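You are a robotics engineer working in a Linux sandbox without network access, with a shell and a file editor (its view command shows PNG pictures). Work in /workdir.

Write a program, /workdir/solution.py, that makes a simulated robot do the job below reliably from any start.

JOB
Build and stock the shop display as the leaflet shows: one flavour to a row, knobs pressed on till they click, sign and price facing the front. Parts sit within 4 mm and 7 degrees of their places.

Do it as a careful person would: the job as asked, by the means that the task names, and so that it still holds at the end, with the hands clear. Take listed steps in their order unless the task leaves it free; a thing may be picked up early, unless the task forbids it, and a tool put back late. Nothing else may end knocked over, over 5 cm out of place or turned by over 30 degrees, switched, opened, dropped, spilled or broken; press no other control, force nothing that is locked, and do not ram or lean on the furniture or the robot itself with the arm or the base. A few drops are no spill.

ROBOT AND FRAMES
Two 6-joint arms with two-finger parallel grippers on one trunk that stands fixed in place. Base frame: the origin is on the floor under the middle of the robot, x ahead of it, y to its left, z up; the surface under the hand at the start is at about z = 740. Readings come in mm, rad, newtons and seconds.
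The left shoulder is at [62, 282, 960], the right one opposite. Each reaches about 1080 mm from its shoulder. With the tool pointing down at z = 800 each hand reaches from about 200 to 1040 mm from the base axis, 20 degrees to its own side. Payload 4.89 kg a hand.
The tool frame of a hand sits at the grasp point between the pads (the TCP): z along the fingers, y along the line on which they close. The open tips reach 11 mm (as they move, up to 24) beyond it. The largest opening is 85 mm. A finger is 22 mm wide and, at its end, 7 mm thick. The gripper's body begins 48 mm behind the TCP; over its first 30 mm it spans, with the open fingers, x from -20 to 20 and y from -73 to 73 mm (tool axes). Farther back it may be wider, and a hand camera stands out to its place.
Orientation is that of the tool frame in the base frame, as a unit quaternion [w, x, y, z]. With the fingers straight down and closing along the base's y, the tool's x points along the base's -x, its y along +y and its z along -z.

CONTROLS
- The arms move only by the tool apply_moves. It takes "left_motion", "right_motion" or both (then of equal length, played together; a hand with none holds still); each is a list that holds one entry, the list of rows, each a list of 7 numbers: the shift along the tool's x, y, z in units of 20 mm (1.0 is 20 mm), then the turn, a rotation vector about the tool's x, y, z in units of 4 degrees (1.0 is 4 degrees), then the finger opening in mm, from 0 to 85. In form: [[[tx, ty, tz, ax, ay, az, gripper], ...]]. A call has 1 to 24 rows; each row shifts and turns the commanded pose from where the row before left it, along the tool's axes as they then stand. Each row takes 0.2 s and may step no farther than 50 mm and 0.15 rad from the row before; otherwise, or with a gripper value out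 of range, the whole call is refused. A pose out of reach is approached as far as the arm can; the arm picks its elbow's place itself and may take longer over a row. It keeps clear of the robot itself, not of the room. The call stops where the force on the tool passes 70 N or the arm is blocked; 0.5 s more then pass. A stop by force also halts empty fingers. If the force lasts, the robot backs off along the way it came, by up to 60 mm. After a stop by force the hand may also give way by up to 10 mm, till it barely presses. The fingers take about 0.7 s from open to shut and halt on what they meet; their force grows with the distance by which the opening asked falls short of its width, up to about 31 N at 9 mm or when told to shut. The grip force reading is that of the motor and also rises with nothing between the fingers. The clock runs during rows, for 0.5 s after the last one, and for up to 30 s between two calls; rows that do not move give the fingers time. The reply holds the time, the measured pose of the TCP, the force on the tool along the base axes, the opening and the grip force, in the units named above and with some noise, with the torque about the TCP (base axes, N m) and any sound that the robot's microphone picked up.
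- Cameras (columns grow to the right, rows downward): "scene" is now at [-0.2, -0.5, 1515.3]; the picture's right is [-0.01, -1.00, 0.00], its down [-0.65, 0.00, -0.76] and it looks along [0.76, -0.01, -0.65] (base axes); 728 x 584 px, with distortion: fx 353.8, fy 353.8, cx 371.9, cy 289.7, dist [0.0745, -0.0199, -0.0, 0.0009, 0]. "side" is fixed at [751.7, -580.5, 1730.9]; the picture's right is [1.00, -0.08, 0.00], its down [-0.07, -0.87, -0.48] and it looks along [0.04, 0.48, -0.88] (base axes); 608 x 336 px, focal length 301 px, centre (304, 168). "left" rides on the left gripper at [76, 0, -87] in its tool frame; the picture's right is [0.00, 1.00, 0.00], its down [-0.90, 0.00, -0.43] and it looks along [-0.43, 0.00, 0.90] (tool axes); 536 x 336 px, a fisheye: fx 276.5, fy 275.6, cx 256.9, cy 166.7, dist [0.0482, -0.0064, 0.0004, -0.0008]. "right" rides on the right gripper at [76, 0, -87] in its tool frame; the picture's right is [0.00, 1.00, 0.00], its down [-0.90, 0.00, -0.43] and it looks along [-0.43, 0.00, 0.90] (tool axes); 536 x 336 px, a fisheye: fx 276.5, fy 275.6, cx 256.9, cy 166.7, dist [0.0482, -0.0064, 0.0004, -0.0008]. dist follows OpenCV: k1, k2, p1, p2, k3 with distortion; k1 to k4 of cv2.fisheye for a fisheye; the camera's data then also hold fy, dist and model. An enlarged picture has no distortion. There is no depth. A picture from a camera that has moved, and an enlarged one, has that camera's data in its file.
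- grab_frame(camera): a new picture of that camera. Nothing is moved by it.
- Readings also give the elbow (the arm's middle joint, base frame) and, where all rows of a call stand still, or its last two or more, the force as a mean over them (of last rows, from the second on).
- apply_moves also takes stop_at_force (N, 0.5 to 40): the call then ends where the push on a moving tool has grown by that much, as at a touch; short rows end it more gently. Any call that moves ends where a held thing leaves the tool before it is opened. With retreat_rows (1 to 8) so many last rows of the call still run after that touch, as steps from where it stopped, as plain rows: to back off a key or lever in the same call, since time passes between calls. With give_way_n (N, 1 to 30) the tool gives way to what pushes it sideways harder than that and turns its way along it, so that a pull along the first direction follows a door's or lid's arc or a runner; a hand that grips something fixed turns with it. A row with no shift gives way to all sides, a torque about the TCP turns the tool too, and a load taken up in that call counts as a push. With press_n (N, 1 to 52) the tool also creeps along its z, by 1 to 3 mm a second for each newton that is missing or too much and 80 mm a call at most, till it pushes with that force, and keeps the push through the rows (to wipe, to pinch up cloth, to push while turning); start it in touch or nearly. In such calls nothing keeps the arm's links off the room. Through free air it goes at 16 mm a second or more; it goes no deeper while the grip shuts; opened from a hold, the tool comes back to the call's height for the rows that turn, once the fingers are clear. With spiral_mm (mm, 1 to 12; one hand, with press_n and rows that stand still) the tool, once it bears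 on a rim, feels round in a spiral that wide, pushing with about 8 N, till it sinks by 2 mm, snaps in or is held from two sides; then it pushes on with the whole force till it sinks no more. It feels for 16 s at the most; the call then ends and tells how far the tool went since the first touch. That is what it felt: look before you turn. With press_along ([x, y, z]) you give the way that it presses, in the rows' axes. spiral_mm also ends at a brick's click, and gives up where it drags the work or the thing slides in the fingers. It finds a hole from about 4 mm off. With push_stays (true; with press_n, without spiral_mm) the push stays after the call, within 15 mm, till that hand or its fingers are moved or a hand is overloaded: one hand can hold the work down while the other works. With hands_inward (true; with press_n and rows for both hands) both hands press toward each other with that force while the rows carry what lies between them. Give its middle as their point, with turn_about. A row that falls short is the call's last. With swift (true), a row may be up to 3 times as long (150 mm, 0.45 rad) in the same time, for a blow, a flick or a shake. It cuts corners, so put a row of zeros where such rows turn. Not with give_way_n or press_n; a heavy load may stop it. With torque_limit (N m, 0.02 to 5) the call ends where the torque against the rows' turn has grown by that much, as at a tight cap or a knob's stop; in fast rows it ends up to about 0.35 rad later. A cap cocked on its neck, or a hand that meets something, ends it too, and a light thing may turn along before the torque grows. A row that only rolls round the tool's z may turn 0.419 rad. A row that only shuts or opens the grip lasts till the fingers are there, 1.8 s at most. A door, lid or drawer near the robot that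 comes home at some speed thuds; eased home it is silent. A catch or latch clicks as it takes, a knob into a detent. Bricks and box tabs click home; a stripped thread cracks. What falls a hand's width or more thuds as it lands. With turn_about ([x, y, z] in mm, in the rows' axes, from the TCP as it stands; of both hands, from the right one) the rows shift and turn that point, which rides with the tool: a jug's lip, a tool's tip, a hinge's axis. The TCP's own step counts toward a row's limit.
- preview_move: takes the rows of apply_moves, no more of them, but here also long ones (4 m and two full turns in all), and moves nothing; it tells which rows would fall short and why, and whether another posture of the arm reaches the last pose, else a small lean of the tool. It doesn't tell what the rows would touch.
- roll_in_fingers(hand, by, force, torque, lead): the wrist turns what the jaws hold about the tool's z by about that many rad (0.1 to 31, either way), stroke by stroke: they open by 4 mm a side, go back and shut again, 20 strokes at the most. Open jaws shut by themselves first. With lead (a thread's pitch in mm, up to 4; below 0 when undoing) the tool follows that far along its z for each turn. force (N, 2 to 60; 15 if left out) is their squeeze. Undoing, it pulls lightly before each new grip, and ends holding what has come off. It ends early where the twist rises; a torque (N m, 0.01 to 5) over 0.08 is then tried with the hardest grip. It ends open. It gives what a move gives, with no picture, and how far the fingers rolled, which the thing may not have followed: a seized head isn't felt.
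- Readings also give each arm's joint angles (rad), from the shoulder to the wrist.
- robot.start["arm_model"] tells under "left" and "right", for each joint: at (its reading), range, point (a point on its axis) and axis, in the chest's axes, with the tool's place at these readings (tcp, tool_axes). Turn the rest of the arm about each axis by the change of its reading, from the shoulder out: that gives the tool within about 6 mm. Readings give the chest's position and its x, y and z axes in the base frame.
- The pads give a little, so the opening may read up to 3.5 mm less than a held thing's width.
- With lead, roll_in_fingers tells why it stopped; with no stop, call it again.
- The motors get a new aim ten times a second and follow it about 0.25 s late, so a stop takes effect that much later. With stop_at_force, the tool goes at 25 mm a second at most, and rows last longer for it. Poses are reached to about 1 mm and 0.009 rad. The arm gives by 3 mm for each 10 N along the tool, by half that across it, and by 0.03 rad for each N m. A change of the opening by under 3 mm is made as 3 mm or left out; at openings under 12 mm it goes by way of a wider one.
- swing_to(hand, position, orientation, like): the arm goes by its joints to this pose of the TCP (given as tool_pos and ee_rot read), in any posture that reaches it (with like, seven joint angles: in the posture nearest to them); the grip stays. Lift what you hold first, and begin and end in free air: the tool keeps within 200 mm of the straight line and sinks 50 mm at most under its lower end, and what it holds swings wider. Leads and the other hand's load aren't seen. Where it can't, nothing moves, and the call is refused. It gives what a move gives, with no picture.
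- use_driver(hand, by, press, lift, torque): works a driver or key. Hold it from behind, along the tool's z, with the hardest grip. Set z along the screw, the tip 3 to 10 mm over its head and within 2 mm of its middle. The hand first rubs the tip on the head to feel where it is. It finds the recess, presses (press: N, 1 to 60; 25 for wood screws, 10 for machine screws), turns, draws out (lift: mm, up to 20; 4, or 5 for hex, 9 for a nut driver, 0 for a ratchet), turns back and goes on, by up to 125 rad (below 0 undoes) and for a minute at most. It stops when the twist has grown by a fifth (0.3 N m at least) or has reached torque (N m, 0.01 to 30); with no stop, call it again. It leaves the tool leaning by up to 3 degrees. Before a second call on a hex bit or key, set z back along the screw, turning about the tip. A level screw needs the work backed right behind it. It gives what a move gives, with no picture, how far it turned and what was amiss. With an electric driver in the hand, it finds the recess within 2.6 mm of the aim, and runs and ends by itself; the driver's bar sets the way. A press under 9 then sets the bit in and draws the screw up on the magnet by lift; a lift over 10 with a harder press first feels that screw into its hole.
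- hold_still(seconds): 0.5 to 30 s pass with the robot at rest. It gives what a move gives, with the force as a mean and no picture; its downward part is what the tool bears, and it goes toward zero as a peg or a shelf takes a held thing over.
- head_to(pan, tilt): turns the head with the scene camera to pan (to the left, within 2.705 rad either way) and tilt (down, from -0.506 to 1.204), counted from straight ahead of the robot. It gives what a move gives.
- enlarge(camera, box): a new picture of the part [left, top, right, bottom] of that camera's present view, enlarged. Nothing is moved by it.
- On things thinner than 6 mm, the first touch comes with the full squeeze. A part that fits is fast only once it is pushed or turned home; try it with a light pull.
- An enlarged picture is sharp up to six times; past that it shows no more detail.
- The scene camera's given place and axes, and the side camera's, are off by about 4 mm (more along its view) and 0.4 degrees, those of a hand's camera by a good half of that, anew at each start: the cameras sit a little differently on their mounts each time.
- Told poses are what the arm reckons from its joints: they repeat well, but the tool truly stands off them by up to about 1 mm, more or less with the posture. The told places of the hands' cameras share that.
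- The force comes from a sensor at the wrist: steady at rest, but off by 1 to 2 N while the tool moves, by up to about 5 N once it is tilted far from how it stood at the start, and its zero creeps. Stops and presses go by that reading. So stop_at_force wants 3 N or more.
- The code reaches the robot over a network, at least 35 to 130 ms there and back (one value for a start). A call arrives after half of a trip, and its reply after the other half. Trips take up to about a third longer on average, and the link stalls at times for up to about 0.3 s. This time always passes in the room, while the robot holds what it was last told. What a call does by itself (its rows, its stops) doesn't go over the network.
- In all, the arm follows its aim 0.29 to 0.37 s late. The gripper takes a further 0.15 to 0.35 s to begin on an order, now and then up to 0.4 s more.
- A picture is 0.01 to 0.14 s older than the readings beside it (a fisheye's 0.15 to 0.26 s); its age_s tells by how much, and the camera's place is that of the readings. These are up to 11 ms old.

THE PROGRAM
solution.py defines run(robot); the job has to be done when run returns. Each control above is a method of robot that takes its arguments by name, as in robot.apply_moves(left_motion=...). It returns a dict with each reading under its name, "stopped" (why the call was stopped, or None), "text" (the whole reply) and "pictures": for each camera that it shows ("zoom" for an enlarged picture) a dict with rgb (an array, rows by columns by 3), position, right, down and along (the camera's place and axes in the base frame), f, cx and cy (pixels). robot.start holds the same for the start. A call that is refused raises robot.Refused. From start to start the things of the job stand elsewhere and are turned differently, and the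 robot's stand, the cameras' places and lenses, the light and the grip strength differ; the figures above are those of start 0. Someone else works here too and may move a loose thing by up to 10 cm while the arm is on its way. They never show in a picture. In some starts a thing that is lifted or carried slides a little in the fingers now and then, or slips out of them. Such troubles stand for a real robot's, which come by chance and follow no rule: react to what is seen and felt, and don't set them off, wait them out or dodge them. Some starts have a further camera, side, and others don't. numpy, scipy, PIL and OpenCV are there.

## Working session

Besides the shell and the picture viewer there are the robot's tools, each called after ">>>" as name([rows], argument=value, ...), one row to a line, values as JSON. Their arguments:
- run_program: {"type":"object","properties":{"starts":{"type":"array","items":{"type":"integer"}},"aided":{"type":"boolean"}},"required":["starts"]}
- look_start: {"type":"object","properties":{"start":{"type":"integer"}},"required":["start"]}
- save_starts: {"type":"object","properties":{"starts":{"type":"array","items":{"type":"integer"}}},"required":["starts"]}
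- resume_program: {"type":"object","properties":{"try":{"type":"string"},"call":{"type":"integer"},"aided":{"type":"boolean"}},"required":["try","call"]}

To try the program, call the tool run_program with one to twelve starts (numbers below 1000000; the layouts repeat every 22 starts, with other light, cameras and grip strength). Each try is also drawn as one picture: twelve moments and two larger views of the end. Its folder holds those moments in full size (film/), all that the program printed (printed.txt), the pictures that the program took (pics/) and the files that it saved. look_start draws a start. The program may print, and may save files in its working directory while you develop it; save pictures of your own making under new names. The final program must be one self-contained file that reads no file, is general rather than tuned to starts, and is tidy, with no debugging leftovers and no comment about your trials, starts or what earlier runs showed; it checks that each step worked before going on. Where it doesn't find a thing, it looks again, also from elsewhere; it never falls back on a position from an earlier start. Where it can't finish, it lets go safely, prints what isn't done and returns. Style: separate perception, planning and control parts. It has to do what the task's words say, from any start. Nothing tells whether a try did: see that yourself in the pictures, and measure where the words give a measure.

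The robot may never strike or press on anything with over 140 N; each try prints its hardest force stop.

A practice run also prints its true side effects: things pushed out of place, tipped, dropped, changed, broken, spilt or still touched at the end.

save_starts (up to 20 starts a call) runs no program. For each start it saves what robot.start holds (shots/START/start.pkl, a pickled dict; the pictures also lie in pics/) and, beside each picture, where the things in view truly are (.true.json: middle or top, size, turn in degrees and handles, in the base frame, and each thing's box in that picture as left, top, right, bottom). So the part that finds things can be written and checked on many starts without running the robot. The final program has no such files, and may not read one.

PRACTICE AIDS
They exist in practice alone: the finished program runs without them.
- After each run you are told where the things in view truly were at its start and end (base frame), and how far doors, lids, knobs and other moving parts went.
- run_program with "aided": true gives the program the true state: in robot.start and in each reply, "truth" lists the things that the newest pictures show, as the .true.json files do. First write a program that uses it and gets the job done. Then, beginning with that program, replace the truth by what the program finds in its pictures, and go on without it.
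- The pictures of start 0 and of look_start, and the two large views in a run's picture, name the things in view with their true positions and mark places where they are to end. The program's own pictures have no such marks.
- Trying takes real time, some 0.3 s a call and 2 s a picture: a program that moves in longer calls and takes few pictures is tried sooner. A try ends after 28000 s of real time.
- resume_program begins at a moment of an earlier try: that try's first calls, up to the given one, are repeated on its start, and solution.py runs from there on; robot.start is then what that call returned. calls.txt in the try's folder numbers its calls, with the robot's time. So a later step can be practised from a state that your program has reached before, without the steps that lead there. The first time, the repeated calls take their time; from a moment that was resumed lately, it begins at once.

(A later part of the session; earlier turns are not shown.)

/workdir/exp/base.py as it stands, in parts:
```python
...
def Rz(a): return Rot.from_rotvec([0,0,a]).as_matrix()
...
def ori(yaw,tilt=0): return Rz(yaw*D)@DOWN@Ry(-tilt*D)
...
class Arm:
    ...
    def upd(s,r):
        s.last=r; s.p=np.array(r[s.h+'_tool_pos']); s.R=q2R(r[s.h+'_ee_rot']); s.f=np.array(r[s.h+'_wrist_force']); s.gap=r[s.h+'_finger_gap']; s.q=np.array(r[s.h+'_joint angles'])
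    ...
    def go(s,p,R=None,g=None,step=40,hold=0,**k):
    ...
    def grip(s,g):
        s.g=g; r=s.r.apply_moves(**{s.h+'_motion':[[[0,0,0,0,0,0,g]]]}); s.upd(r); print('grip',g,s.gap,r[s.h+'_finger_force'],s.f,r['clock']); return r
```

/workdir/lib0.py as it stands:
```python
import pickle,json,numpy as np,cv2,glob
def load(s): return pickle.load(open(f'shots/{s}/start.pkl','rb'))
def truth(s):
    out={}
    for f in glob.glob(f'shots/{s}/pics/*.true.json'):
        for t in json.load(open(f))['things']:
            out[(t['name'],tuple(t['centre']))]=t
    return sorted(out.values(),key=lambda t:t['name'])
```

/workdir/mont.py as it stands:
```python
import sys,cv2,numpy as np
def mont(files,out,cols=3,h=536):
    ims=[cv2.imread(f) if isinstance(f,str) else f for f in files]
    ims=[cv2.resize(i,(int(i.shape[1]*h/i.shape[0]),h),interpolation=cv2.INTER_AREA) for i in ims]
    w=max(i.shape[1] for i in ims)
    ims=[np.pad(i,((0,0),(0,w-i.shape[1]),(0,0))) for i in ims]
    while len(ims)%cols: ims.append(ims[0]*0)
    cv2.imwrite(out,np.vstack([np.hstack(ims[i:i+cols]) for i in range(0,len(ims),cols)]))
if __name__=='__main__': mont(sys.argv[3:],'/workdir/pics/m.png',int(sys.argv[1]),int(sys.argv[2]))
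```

View /workdir/pics/m.png

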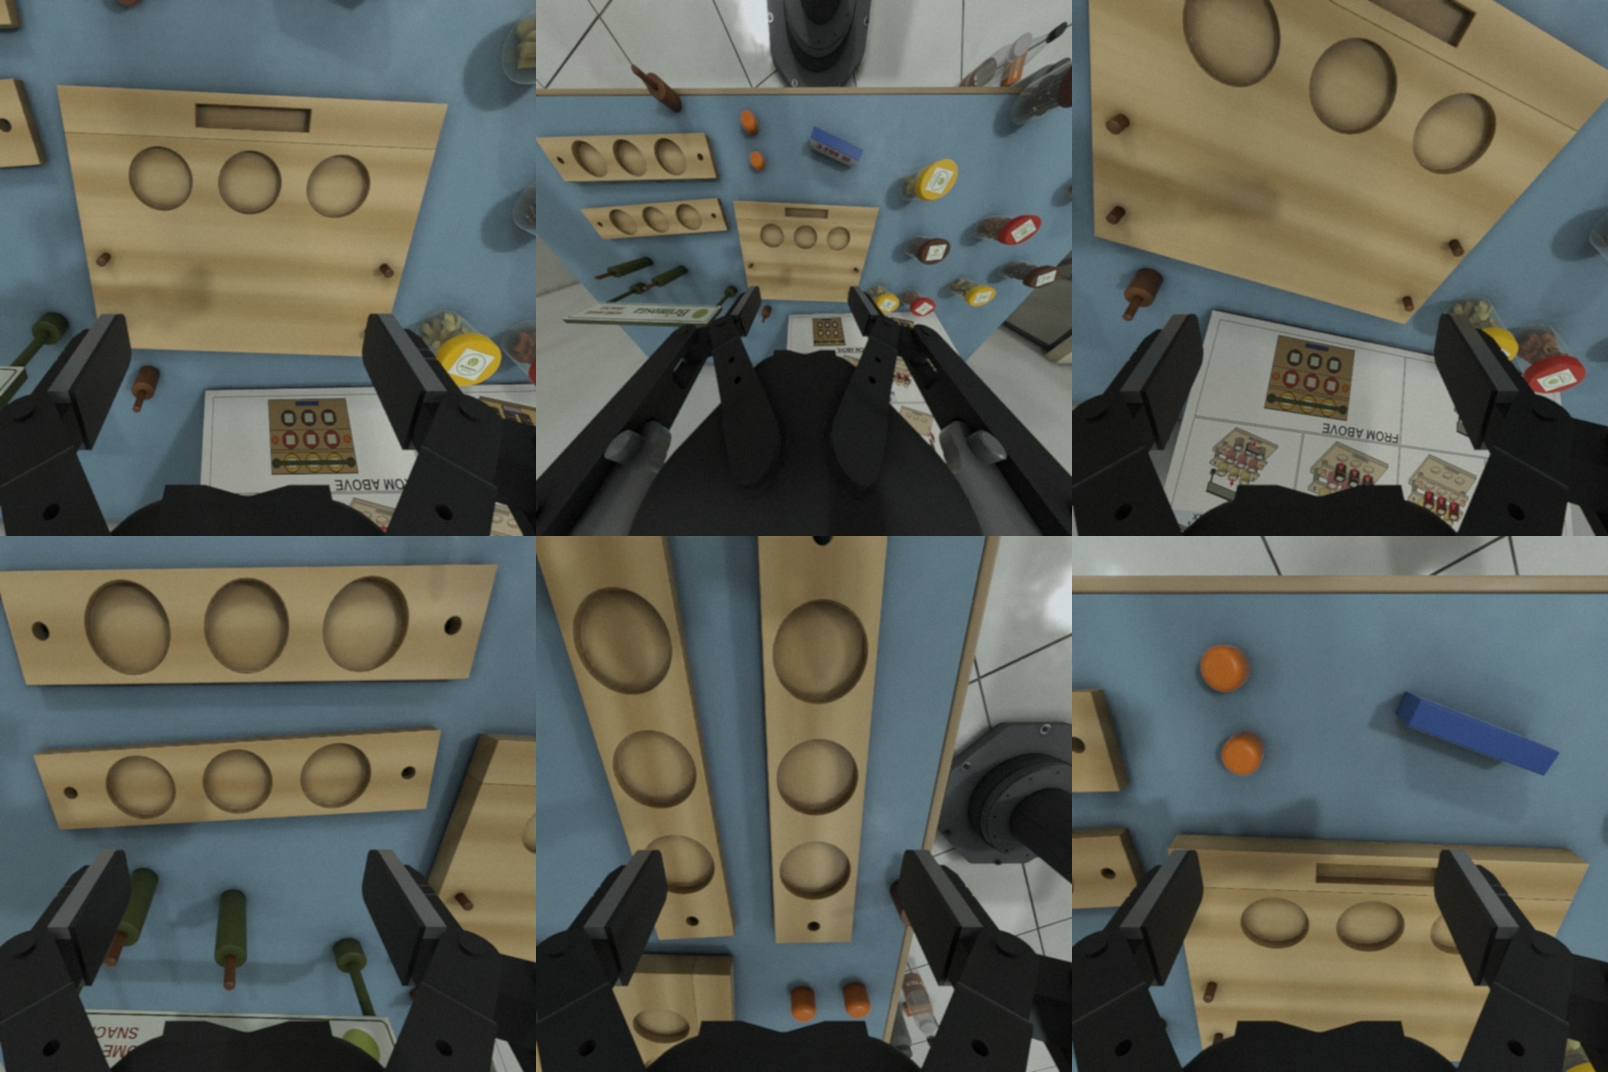

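```bash
cd /workdir; cat >> lib0.py <<'E'
def pic(f):
    c=json.load(open(f.replace('.png','.json'))); c={k:(np.array(v) if isinstance(v,list) else v) for k,v in c.items()}
    c['rgb']=cv2.imread(f)[...,::-1].copy(); return c
def proj(c,P):
    d=np.asarray(P,float)-c['position']; z=d@c['along']
    return np.stack([c['f']*(d@c['right'])/z+c['cx'],c['f']*(d@c['down'])/z+c['cy']],-1)
def plane(c,o,u,v,ur,vr,s=4):
    a=np.arange(ur[0],ur[1],1/s); b=np.arange(vr[0],vr[1],1/s)
    P=np.array(o,float)+a[None,:,None]*np.array(u)+b[:,None,None]*np.array(v)
    m=proj(c,P).astype(np.float32)
    im=cv2.remap(c['rgb'],m[...,0],m[...,1],cv2.INTER_CUBIC)[...,::-1].copy()
    for x in range(int(np.ceil(ur[0]/10))*10,int(ur[1]),10):
        X=int((x-ur[0])*s); cv2.line(im,(X,0),(X,6),(0,255,255),1); cv2.putText(im,str(x),(X-8,16),0,0.3,(0,255,255))
    for y in range(int(np.ceil(vr[0]/10))*10,int(vr[1]),10):
        Y=int((y-vr[0])*s); cv2.line(im,(0,Y),(6,Y),(0,255,255),1); cv2.putText(im,str(y),(8,Y+3),0,0.3,(0,255,255))
    return im
E
cat exp/base.py - > solution.py <<'E'
def run(robot):
    R=Arm(robot,'right'); L=Arm(robot,'left')
    def zoom(cam,P,half):
        c=robot.start['pictures'][cam]
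        if cam!='scene':
            A=R if cam=='right' else L
            pos=A.p+A.R@[76,0,-87]; d=A.R.T@(np.array(P)-pos)
            x,y,z=d[1],d@[-.9026,0,-.4305],d@[-.4305,0,.9026]
            th=np.arctan2(np.hypot(x,y),z); k=276.5*th*(1+.048*th*th)/np.hypot(x,y); u,v=257+k*x,167+k*y
        else:
            d=np.array(P)-c['position']; u=c['cx']+c['f']*(d@c['right'])/(d@c['along']); v=c['cy']+c['f']*(d@c['down'])/(d@c['along'])
        box=[int(u-half),int(v-half),int(u+half),int(v+half)]
        try:
            r=robot.enlarge(camera=cam,box=box); print(box,r['text'])
        except robot.Refused as e: print(box,e)
    L.go([520,330,900],ori(0,30))
    zoom('left',[613,275,766],50)
    zoom('left',[792,319,766],35)
    L.go([450,450,1050],ori(0))
    R.go([520,-262,900],ori(0,30))
    zoom('right',[609,-262,766],50)
    R.go([520,-262,850],ori(0,70))
    zoom('right',[609,-262,766],50)
    zoom('right',[880,-400,780],40)
    zoom('right',[947,-375,800],100)
    zoom('right',[947,-255,780],40)
    zoom('right',[700,-130,750],40)
    zoom('right',[880,-180,765],30)
    R.go([560,-100,900],ori(0,30),hold=2)
    zoom('right',[669,-16,756],50)
    R.go([800,-65,900],ori(0,0),hold=2)
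    zoom('right',[765,-60,756],80)
    R.go([850,-65,1050],ori(0,0),hold=2)
    zoom('right',[860,-65,756],120)
    R.go([750,-355,1050],ori(0,0),hold=2)
    zoom('right',[730,-355,756],120)
E
```

```text
(no output)
```

>>> run_program(starts=[0])

```text
start 0: the program ran to its end; ended at 18 s after 21 calls; force stops 0; side effects: none; picture: runs/005_start0/film.png
truly, at the start (base frame, mm): display base middle [860.0, -65.0, 756.0], turned -93.0 degrees; short post middle [609.0, -262.0, 764.0], turned -99.0 degrees; short post middle [1018.0, -171.0, 764.0], turned -148.0 degrees; display shelf middle [680.0, -355.0, 746.0], turned -89.0 degrees; tall post middle [869.0, -440.0, 781.0], turned 147.0 degrees; tall post middle [891.0, -366.0, 781.0], turned -108.0 degrees; display shelf middle [776.0, -361.0, 746.0], turned -86.0 degrees; header sign middle [947.0, -375.0, 797.0], turned -92.0 degrees; price block middle [669.0, -16.0, 756.0], turned 70.0 degrees; spiral cracker tub middle [888.0, 437.0, 766.0], turned 31.0 degrees; spiral cracker tub middle [613.0, 275.0, 766.0], turned 61.0 degrees; spiral cracker tub middle [831.0, 184.0, 766.0], turned 97.0 degrees; macaroni tub middle [792.0, 319.0, 766.0], turned -37.0 degrees; macaroni tub middle [713.0, 450.0, 766.0], turned 62.0 degrees; macaroni tub middle [970.0, 218.0, 766.0], turned -119.0 degrees; cheese stick tub middle [959.0, 129.0, 766.0], turned 70.0 degrees
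truly, at the end (base frame, mm): display base middle [860.0, -65.0, 756.0], turned -93.0 degrees; short post middle [609.0, -262.0, 764.0], turned -99.0 degrees; short post middle [1018.0, -171.0, 764.0], turned -148.0 degrees; display shelf middle [680.0, -355.0, 746.0], turned -89.0 degrees; tall post middle [869.0, -440.0, 781.0], turned 147.0 degrees; tall post middle [891.0, -366.0, 781.0], turned -108.0 degrees; display shelf middle [776.0, -361.0, 746.0], turned -86.0 degrees; header sign middle [947.0, -375.0, 797.0], turned -92.0 degrees; price block middle [669.0, -16.0, 756.0], turned 70.0 degrees; spiral cracker tub middle [888.0, 437.0, 766.0], turned 31.0 degrees; spiral cracker tub middle [613.0, 275.0, 766.0], turned 61.0 degrees; spiral cracker tub middle [831.0, 184.0, 766.0], turned 97.0 degrees; macaroni tub middle [792.0, 319.0, 766.0], turned -37.0 degrees; macaroni tub middle [713.0, 450.0, 766.0], turned 62.0 degrees; macaroni tub middle [970.0, 218.0, 766.0], turned -119.0 degrees; cheese stick tub middle [959.0, 129.0, 766.0], turned 70.0 degrees
go left [520 330 900] err [0.1 0.2 0.3] [ 0.06 -0.02 -0.22] F [0.3 0.4 2.5] gap 85.3 0.2 t 1.7 None [] 0.7s
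[150, 89, 250, 189] 4.98 times; it has an f, cx and cy of its own
[215, 181, 285, 251] 7.23 times; it has an f, cx and cy of its own
go left [ 450  450 1050] err [-1.  -0.4 -0.3] [-0.23 -0.34  0.11] F [-0.1  0.  -0.1] gap 85.3 0.0 t 3.9 None [] 1.0s
go right [ 520 -262  900] err [-0.6  0.3 -0.1] [0.27 0.09 0.31] F [ 0.7 -0.2  0.2] gap 85.3 0.1 t 5.7 None [] 0.8s
[205, 87, 305, 187] 5.18 times; it has an f, cx and cy of its own
go right [ 520 -262  850] err [ 0.5 -0.4  0.6] [-0.06  0.27 -0.32] F [ 0.8 -0.6  0.7] gap 85.3 0.2 t 7.7 None [] 0.8s
[208, 31, 308, 131] 4.78 times; it has an f, cx and cy of its own
[138, 85, 218, 165] 5.95 times; it has an f, cx and cy of its own
[100, 37, 300, 237] 2.29 times; it has an f, cx and cy of its own
[222, 86, 302, 166] 6.46 times; it has an f, cx and cy of its own
[338, 49, 418, 129] 5.03 times; it has an f, cx and cy of its own
[276, 85, 336, 145] 7.23 times; it has an f, cx and cy of its own
go right [ 560 -100  900] err [-0.6  0.7 -0.9] [-0.11 -0.27 -0.03] F [0.2 0.  0.4] gap 85.3 0.1 t 10.8 None [] 1.4s
[286, 92, 386, 192] 4.79 times; it has an f, cx and cy of its own
go right [800 -65 900] err [ 0.6 -0.5  0.1] [ 0.11 -0.11  0.  ] F [-0.4 -0.2  0.2] gap 85.3 0.1 t 13.4 None [] 1.7s
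[183, 11, 343, 171] 2.94 times; it has an f, cx and cy of its own
go right [ 850  -65 1050] err [-4.4 -0.1 -8.9] [ 0.11 -0.23 -0.11] F [-0.5 -0.1  1.1] gap 85.3 0.0 t 15.3 None [] 1.2s
[136, -11, 376, 228] -11 is not a number from 0 to 336
go right [ 750 -355 1050] err [0.9 0.2 0. ] [-0.23 -0.11  0.  ] F [-0.1  0.3  0. ] gap 85.3 0.1 t 18.3 None [] 1.8s
[137, -37, 377, 202] -37 is not a number from 0 to 336
```

```bash
cd /workdir; ls runs/005_start0/pics/*zoom.png; python3 mont.py 4 440 $(ls runs/005_start0/pics/*zoom.png)
```

```text
runs/005_start0/pics/002_zoom.png
runs/005_start0/pics/003_zoom.png
runs/005_start0/pics/007_zoom.png
runs/005_start0/pics/009_zoom.png
runs/005_start0/pics/010_zoom.png
runs/005_start0/pics/011_zoom.png
runs/005_start0/pics/012_zoom.png
runs/005_start0/pics/013_zoom.png
runs/005_start0/pics/014_zoom.png
runs/005_start0/pics/017_zoom.png
runs/005_start0/pics/019_zoom.png
```

View /workdir/pics/m.png

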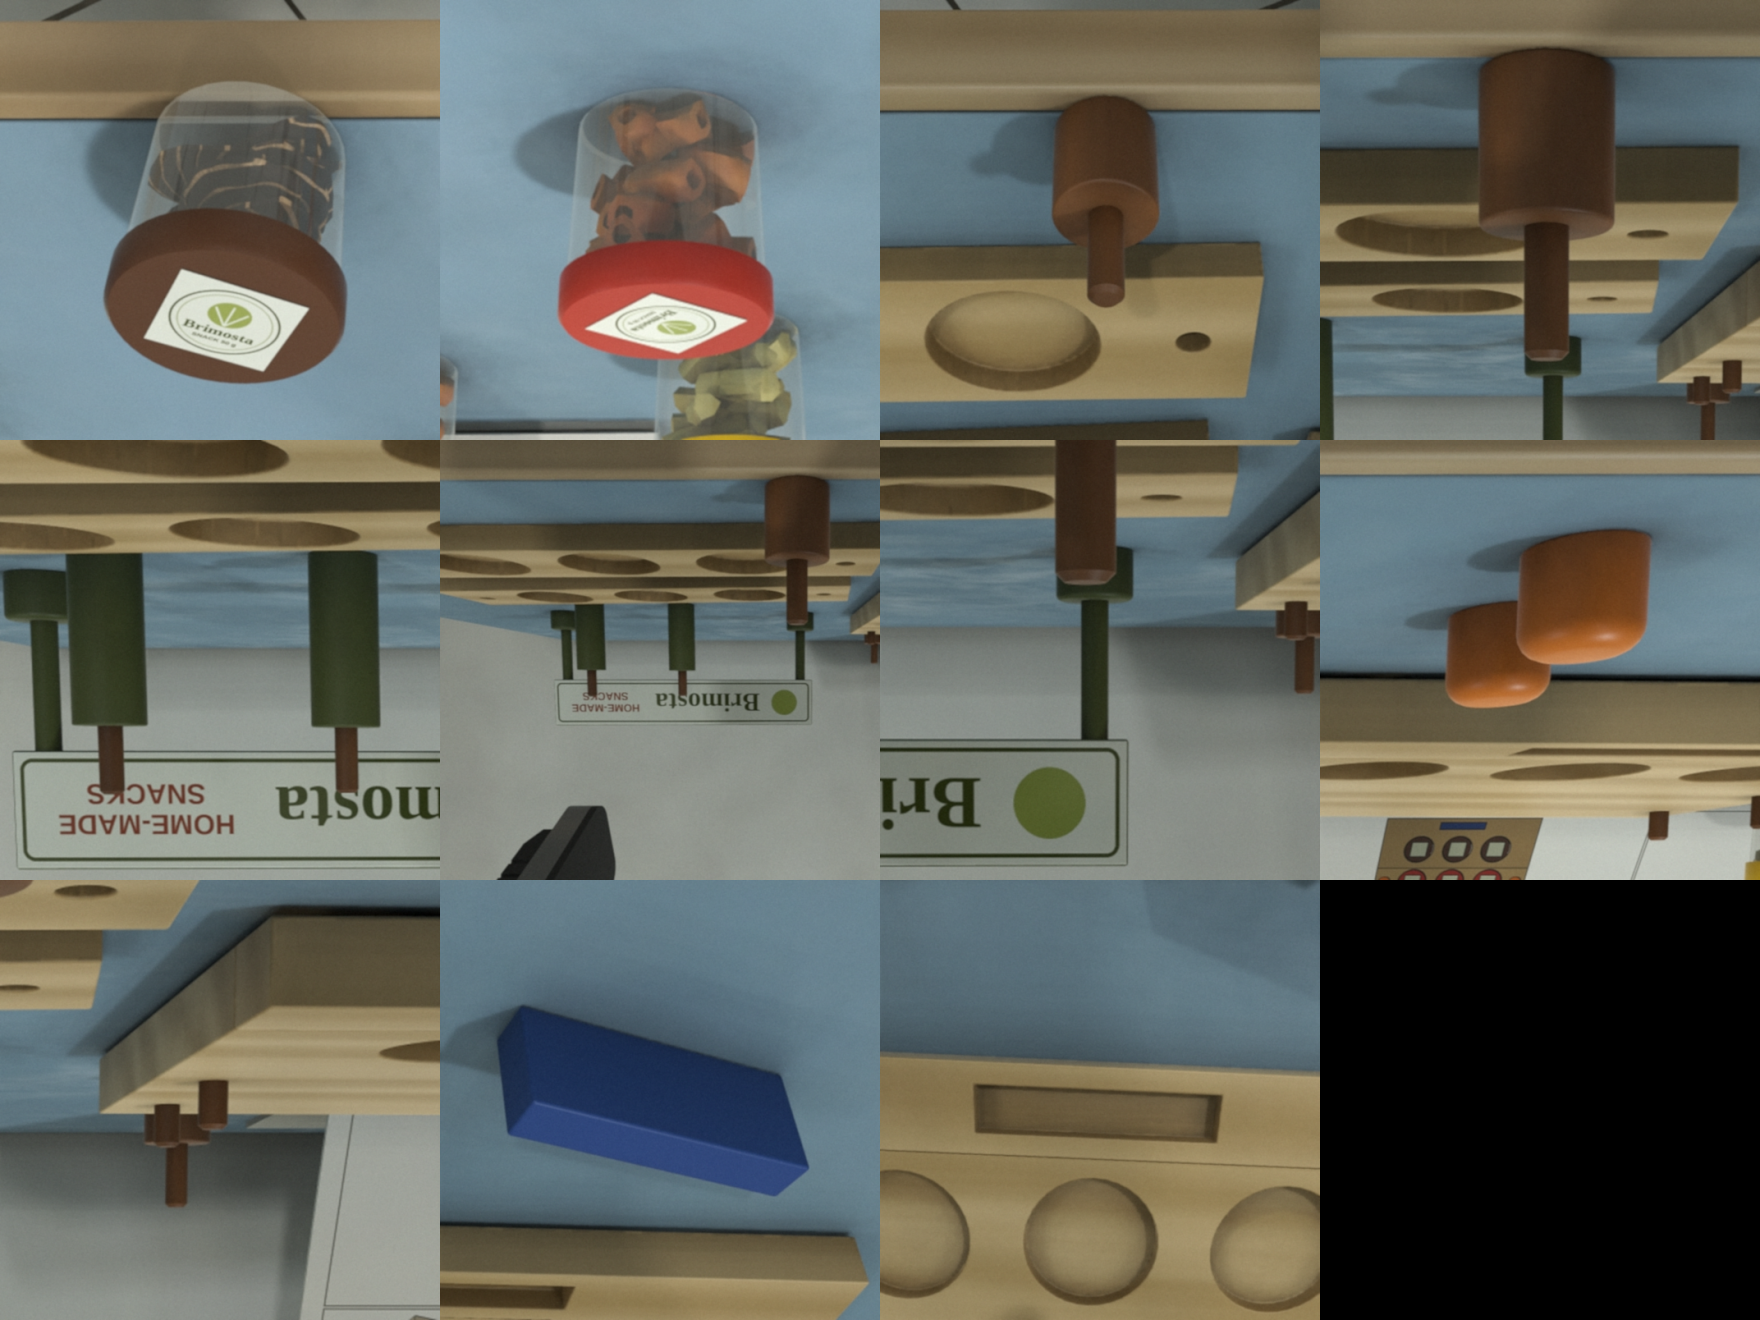

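```bash
cd /workdir; python3 -c "
from lib0 import *
from mont import mont
D=np.pi/180
def ax(y): return np.array([np.cos(y*D),np.sin(y*D),0]),np.array([-np.sin(y*D),np.cos(y*D),0])
c=pic('runs/004_start0/pics/019_zoom.png'); c0=pic('runs/004_start0/pics/018_zoom.png')
u,v=ax(-93)
a=plane(pic('runs/004_start0/pics/003_zoom.png'),[860,-65,760],u,-v,(-150,150),(-125,125),3.2)
u,v=ax(-89)
b=plane(pic('runs/004_start0/pics/009_zoom.png'),[680,-355,752],u,-v,(-150,150),(-40,40),3.2)
u,v=ax(-92)
d=plane(pic('runs/005_start0/pics/011_zoom.png'),[947,-375,740],u,[0,0,-1],(-150,150),(-125,10),3.2)
e=plane(pic('runs/005_start0/pics/009_zoom.png'),[609,-262,740],[0,-1,0],[0,0,-1],(-30,30),(-60,10),6)
f=plane(pic('runs/005_start0/pics/003_zoom.png'),[792,319,740],[0,-1,0],[0,0,-1],(-35,35),(-70,10),5.25)
g=plane(pic('runs/005_start0/pics/010_zoom.png'),[891,-366,740],[0,-1,0],[0,0,-1],(-25,25),(-95,10),4)
bot=np.hstack([x[:418] for x in (e,f,g)])[:,:960]
bot=np.pad(bot,((0,0),(0,960-bot.shape[1]),(0,0)))
r=np.vstack([d,bot]); l=np.vstack([a,b])
r=np.pad(r,((0,l.shape[0]-r.shape[0]),(0,0),(0,0)))
cv2.imwrite('pics/m.png',np.hstack([l,r]))
"
```

```text
(no output)
```

View /workdir/pics/m.png

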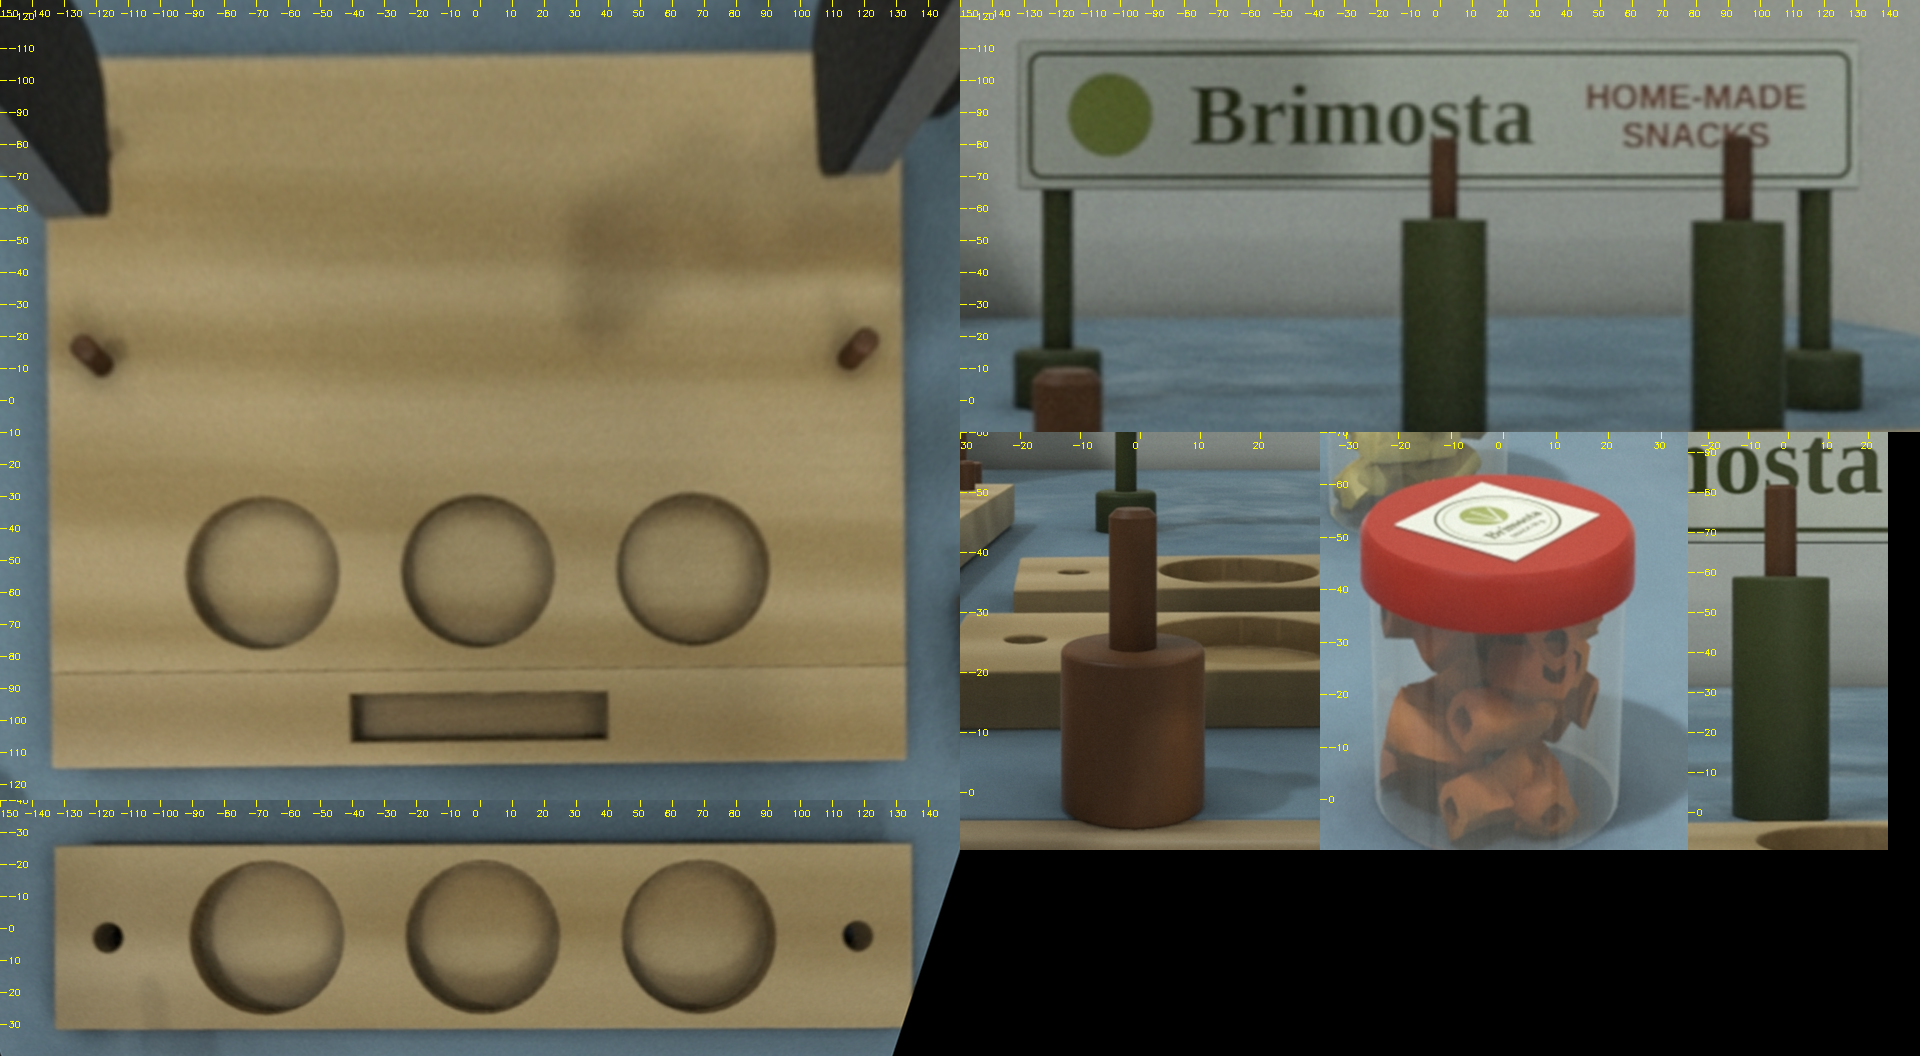

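```bash
cd /workdir
cat exp/base.py - > solution.py <<'E'
def run(robot):
    R=Arm(robot,'right'); L=Arm(robot,'left')
    L.go([450,450,1050],ori(0))
    yaw=-3.0; c=np.array([860,-65,0.])
    w=c+Rz(yaw*D)@[-109,0,0]
    O=ori(yaw+90)
    R.go(w+[0,0,850],O,g=14,hold=2)
    robot.enlarge(camera='right',box=[100,0,436,336])
    R.go(w+[0,0,790],O,hold=2)
    r=R.go(w+[0,0,765],O,stop_at_force=6); print(r['text'])
    robot.enlarge(camera='right',box=[170,100,350,280])
    R.go(R.p+[0,0,2],O)
    R.grip(0)
    robot.enlarge(camera='scene',box=[330,250,450,370])
    p=R.p.copy()
    for k in range(1,5):
        R.go(p+[-20*k,0,0],O,step=8,hold=2)
        print(R.last['right_wrist_torque'])
    robot.enlarge(camera='scene',box=[330,250,450,370])
    p=R.p.copy()
    for k in range(1,5):
        R.go(p+[0,0,0],Rz(-10*k*D)@O,step=8,hold=2)
        print(R.last['right_wrist_torque'])
    robot.enlarge(camera='scene',box=[330,250,450,370])
    R.grip(14)
    R.go(R.p+[0,0,150])
E
```

```text
(no output)
```

>>> run_program(starts=[0])

```text
start 0: the program ran to its end; ended at 28 s after 21 calls; force stops 0; side effects: none; picture: runs/006_start0/film.png
truly, at the start (base frame, mm): display base middle [860.0, -65.0, 756.0], turned -93.0 degrees; short post middle [609.0, -262.0, 764.0], turned -99.0 degrees; short post middle [1018.0, -171.0, 764.0], turned -148.0 degrees; display shelf middle [680.0, -355.0, 746.0], turned -89.0 degrees; tall post middle [869.0, -440.0, 781.0], turned 147.0 degrees; tall post middle [891.0, -366.0, 781.0], turned -108.0 degrees; display shelf middle [776.0, -361.0, 746.0], turned -86.0 degrees; header sign middle [947.0, -375.0, 797.0], turned -92.0 degrees; price block middle [669.0, -16.0, 756.0], turned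 70.0 degrees; spiral cracker tub middle [888.0, 437.0, 766.0], turned 31.0 degrees; spiral cracker tub middle [613.0, 275.0, 766.0], turned 61.0 degrees; spiral cracker tub middle [831.0, 184.0, 766.0], turned 97.0 degrees; macaroni tub middle [792.0, 319.0, 766.0], turned -37.0 degrees; macaroni tub middle [713.0, 450.0, 766.0], turned 62.0 degrees; macaroni tub middle [970.0, 218.0, 766.0], turned -119.0 degrees; cheese stick tub middle [959.0, 129.0, 766.0], turned 70.0 degrees
truly, at the end (base frame, mm): display base middle [762.0, -97.0, 766.0], turned -112.0 degrees; short post middle [609.0, -262.0, 764.0], turned -99.0 degrees; short post middle [1018.0, -171.0, 764.0], turned -148.0 degrees; display shelf middle [680.0, -355.0, 746.0], turned -89.0 degrees; tall post middle [869.0, -440.0, 781.0], turned 147.0 degrees; tall post middle [891.0, -366.0, 781.0], turned -108.0 degrees; display shelf middle [764.0, -380.0, 746.0], turned -81.0 degrees; header sign middle [947.0, -375.0, 797.0], turned -92.0 degrees; price block middle [654.0, -13.0, 756.0], turned 73.0 degrees; spiral cracker tub middle [888.0, 437.0, 766.0], turned 31.0 degrees; spiral cracker tub middle [613.0, 275.0, 766.0], turned 61.0 degrees; spiral cracker tub middle [831.0, 184.0, 766.0], turned 97.0 degrees; macaroni tub middle [792.0, 319.0, 766.0], turned -37.0 degrees; macaroni tub middle [713.0, 450.0, 766.0], turned 62.0 degrees; macaroni tub middle [970.0, 218.0, 766.0], turned -119.0 degrees; cheese stick tub middle [959.0, 129.0, 766.0], turned 70.0 degrees
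ool_pos: [449.5, 450.0, 1050.0]
left_ee_rot: [0.0, 0.001, 1.0, 0.002]
left_wrist_force: [-0.3, -0.4, 0.2]
left_wrist_torque: [0.06, -0.05, 0.0]
left_finger_gap: 85.3
left_finger_force: 0.1
left_joint angles: [-0.426, -0.281, 0.0, 2.047, 1.77, 1.573, -0.426]
left_elbow: [-44.1, 365.0, 1368.0]
right_tool_pos: [751.4, -59.8, 776.1]
right_ee_rot: [0.0, -0.69, 0.723, 0.0]
right_wrist_force: [-1.1, 0.1, 1.9]
right_wrist_torque: [0.01, -0.05, -0.01]
right_finger_gap: 14.0
right_finger_force: 0.1
right_joint angles: [0.307, 0.904, 0.0, 1.215, 2.119, 1.569, -1.216]
right_elbow: [376.0, -311.9, 1223.1]
right joints allow a turn about the tool's z of: [4.189, -1.745]
chest position: [0.1, 0.0, 960.0]
chest axes: [[1.0, 0.0, 0.0], [0.0, 1.0, 0.0], [0.0, 0.0, 1.0]]
head pan, tilt: [-0.007, 0.702]
stopped in row 1 (right hand): the force on the tool changed by as much as was asked; the commanded pose now lies on the row's line, as far along as the tool got
go right [751.4 -59.8 778.1] err [ 0.3  0.  -0.1] [ 0.08  0.08 -0.24] F [-0.1  0.3  0.6] gap 14.0 0.0 t 9.9 None [] 0.5s
grip 0 7.2 31.1 [-0.4  0.4  0.7] 11.5
go right [731.7 -59.7 778.1] err [0.  0.5 0. ] [-0.49 -0.31 -0.49] F [ 2.3 -0.5  0.4] gap 7.2 31.1 t 13.4 None [] 1.3s
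[-0.03, -0.09, -0.02]
go right [711.7 -59.7 778.1] err [-0.2  0.1  0. ] [-0.   -0.16  0.08] F [ 3.5 -0.3  0. ] gap 7.2 30.8 t 15.1 None [] 1.2s
[-0.03, -0.03, 0.01]
go right [691.7 -59.7 778.1] err [ 1.3 -0.3  0.5] [-0.   -0.16  0.08] F [4.6 0.4 1.8] gap 7.2 31.0 t 16.9 None [] 1.5s
[-0.16, -0.04, 0.05]
go right [671.7 -59.7 778.1] err [-0.3 -0.1  0.4] [ 0.41  0.23 -0.24] F [ 4.1 -0.3  1.3] gap 7.2 30.8 t 18.6 None [] 2.2s
[0.16, -0.16, 0.03]
go right [671.4 -59.8 778.5] err [-1.5  0.8  0. ] [-0.07  0.09  1.23] F [0.1 0.  3.9] gap 10.1 30.4 t 20.3 None [] 1.5s
[-0.07, -0.02, 0.79]
go right [671.4 -59.8 778.5] err [-0.3  0.6 -0.1] [0.19 0.13 0.57] F [-1.2  3.   2.8] gap 14.4 30.9 t 21.9 None [] 1.5s
[0.04, -0.02, 0.81]
go right [671.4 -59.8 778.5] err [ 0.3 -0.5 -0.5] [-0.01  0.26 -0.54] F [0.8 3.6 0.5] gap 17.6 30.9 t 23.4 None [] 1.4s
[0.0, -0.07, 0.8]
go right [671.4 -59.8 778.5] err [ 0.1  0.1 -0.2] [-0.37 -0.29  0.29] F [0.3 3.1 1.6] gap 18.4 30.4 t 25.0 None [] 1.8s
[-0.03, -0.03, 0.83]
grip 14 18.4 16.1 [0.5 3.6 0.8] 26.7
go right [671.4 -60.  928.3] err [ 0.2 -0.8 -2.9] [ 0.05 -0.11 -0.98] F [-0.1  0.5  0.3] gap 13.3 0.1 t 28.1 stopped in row 4 (right hand): the held thing left the tool; the commanded pose is now the measured one [] 1.2s
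```

```bash
cd /workdir; head -5 runs/006_start0/printed.txt | cut -c1-200; python3 mont.py 3 400 $(ls runs/006_start0/pics/*zoom.png) runs/006_start0/film/11*
```

```text
go left [ 450  450 1050] err [-0.4 -0.9  0. ] [ 0.   -0.23 -0.11] F [-0.2 -0.2 -0.1] gap 85.3 0.0 t 2.0 None [] 0.8s
go right [751.1 -59.3 850. ] err [-0.   0.4 -0.3] [ 0.08  0.08 -0.24] F [-0.8 -0.2  1.1] gap 14.0 0.0 t 5.5 None [] 1.4s
go right [751.1 -59.3 790. ] err [ 0.4 -0.5 -0.2] [0.08 0.08 0.32] F [-0.6  0.3  0.9] gap 14.0 0.0 t 7.2 None [] 0.6s
go right [751.1 -59.3 765. ] err [ 0.3 -0.5 11.1] [0.   0.   0.32] F [-1.1  0.1  1.9] gap 14.0 0.1 t 8.9 stopped in row 1 (right hand): the force on the tool changed by as much as was asked; the comma
clock: 8.9
```

View /workdir/pics/m.png

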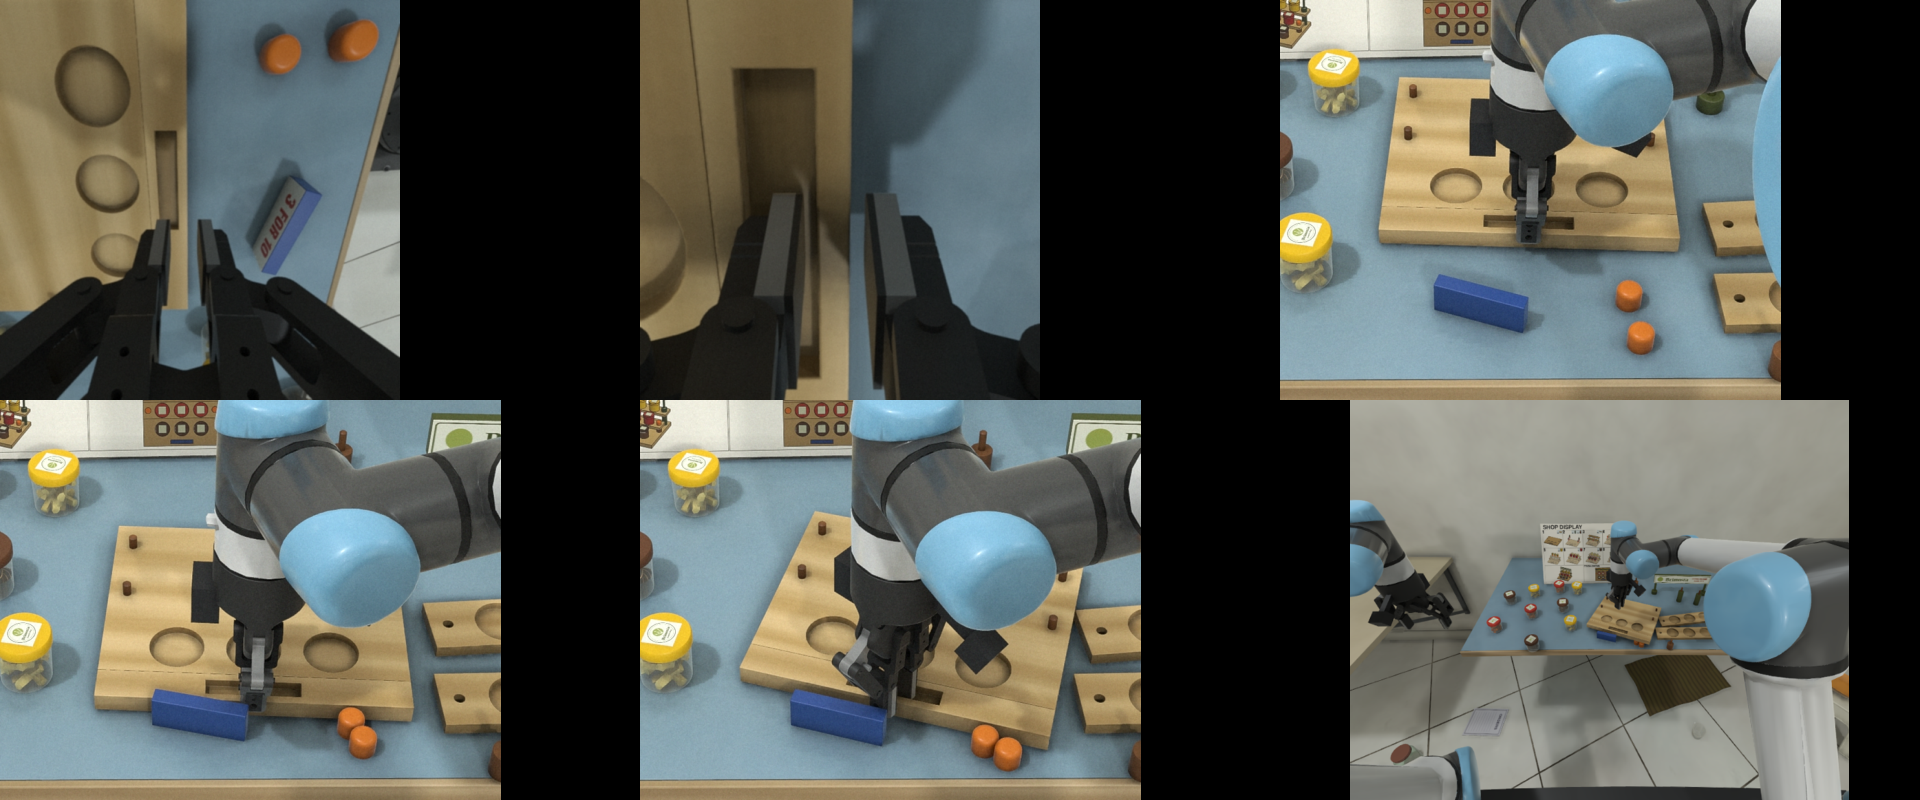

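```bash
cd /workdir
cat exp/base.py - > solution.py <<'E'
def run(robot):
    R=Arm(robot,'right'); L=Arm(robot,'left')
    L.go([450,520,1050],ori(0))
    c=robot.start['pictures']['scene']
    def zoom(P,half):
        d=np.array(P)-c['position']; u=c['cx']+c['f']*(d@c['right'])/(d@c['along']); v=c['cy']+c['f']*(d@c['down'])/(d@c['along'])
        r=robot.enlarge(camera='scene',box=[int(u-half*1.25),int(v-half),int(u+half*1.25),int(v+half)])
    def lz(box):
        robot.enlarge(camera='left',box=box)
    out=[]
    # left camera looks horizontally at the right gripper
    L.go([560,330,1000],ori(-90,64.5),hold=2)
    print(L.p+L.R@[76,0,-87])
    for yaw,g in ((0,85),(90,85),(90,56),(90,26),(90,12),(-90,56)):
        R.go([560,-20,900],ori(yaw),g=g,hold=5)
        out.append((R.p,R.R,R.gap))
        lz([150,60,370,280]); lz([207,80,307,180])
    pickle.dump(out,open('poses.pkl','wb'))
    zoom([500,-100,1050],130)
    L.go([450,520,1050],ori(0))
    T=np.array([800,-100,900.]); O=ori(10,10)
    R.go(T,O)
    for k in range(3):
        r=robot.hold_still(seconds=0.5); R.upd(r); print('still',R.p-T,np.round(Rot.from_matrix(R.R@O.T).as_rotvec()/D,2))
    for k in range(4): R.go(T,O)
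    for k in range(3):
        r=robot.apply_moves(right_motion=[[[0,0,0,0,0,0,56]]]); R.upd(r); print('zero',R.p-T,np.round(Rot.from_matrix(R.R@O.T).as_rotvec()/D,2))
    for k in range(8):
        r=robot.apply_moves(right_motion=[[[0,0.015,0,0,0,0,56]]]); R.upd(r); print('0.3y',R.p-T,np.round(Rot.from_matrix(R.R@O.T).as_rotvec()/D,2))
    for k in range(8):
        r=robot.apply_moves(right_motion=[[[0,-0.015,0,0,0,0,56]]]); R.upd(r); print('-0.3y',R.p-T,np.round(Rot.from_matrix(R.R@O.T).as_rotvec()/D,2))
    for k in range(4):
        r=robot.apply_moves(right_motion=[[[0,0,0.5*(-1)**k,0,0,0,56]]]); R.upd(r); print('z',R.R.T@(R.p-T),np.round(Rot.from_matrix(R.R@O.T).as_rotvec()/D,2))
E
```

```text
(no output)
```

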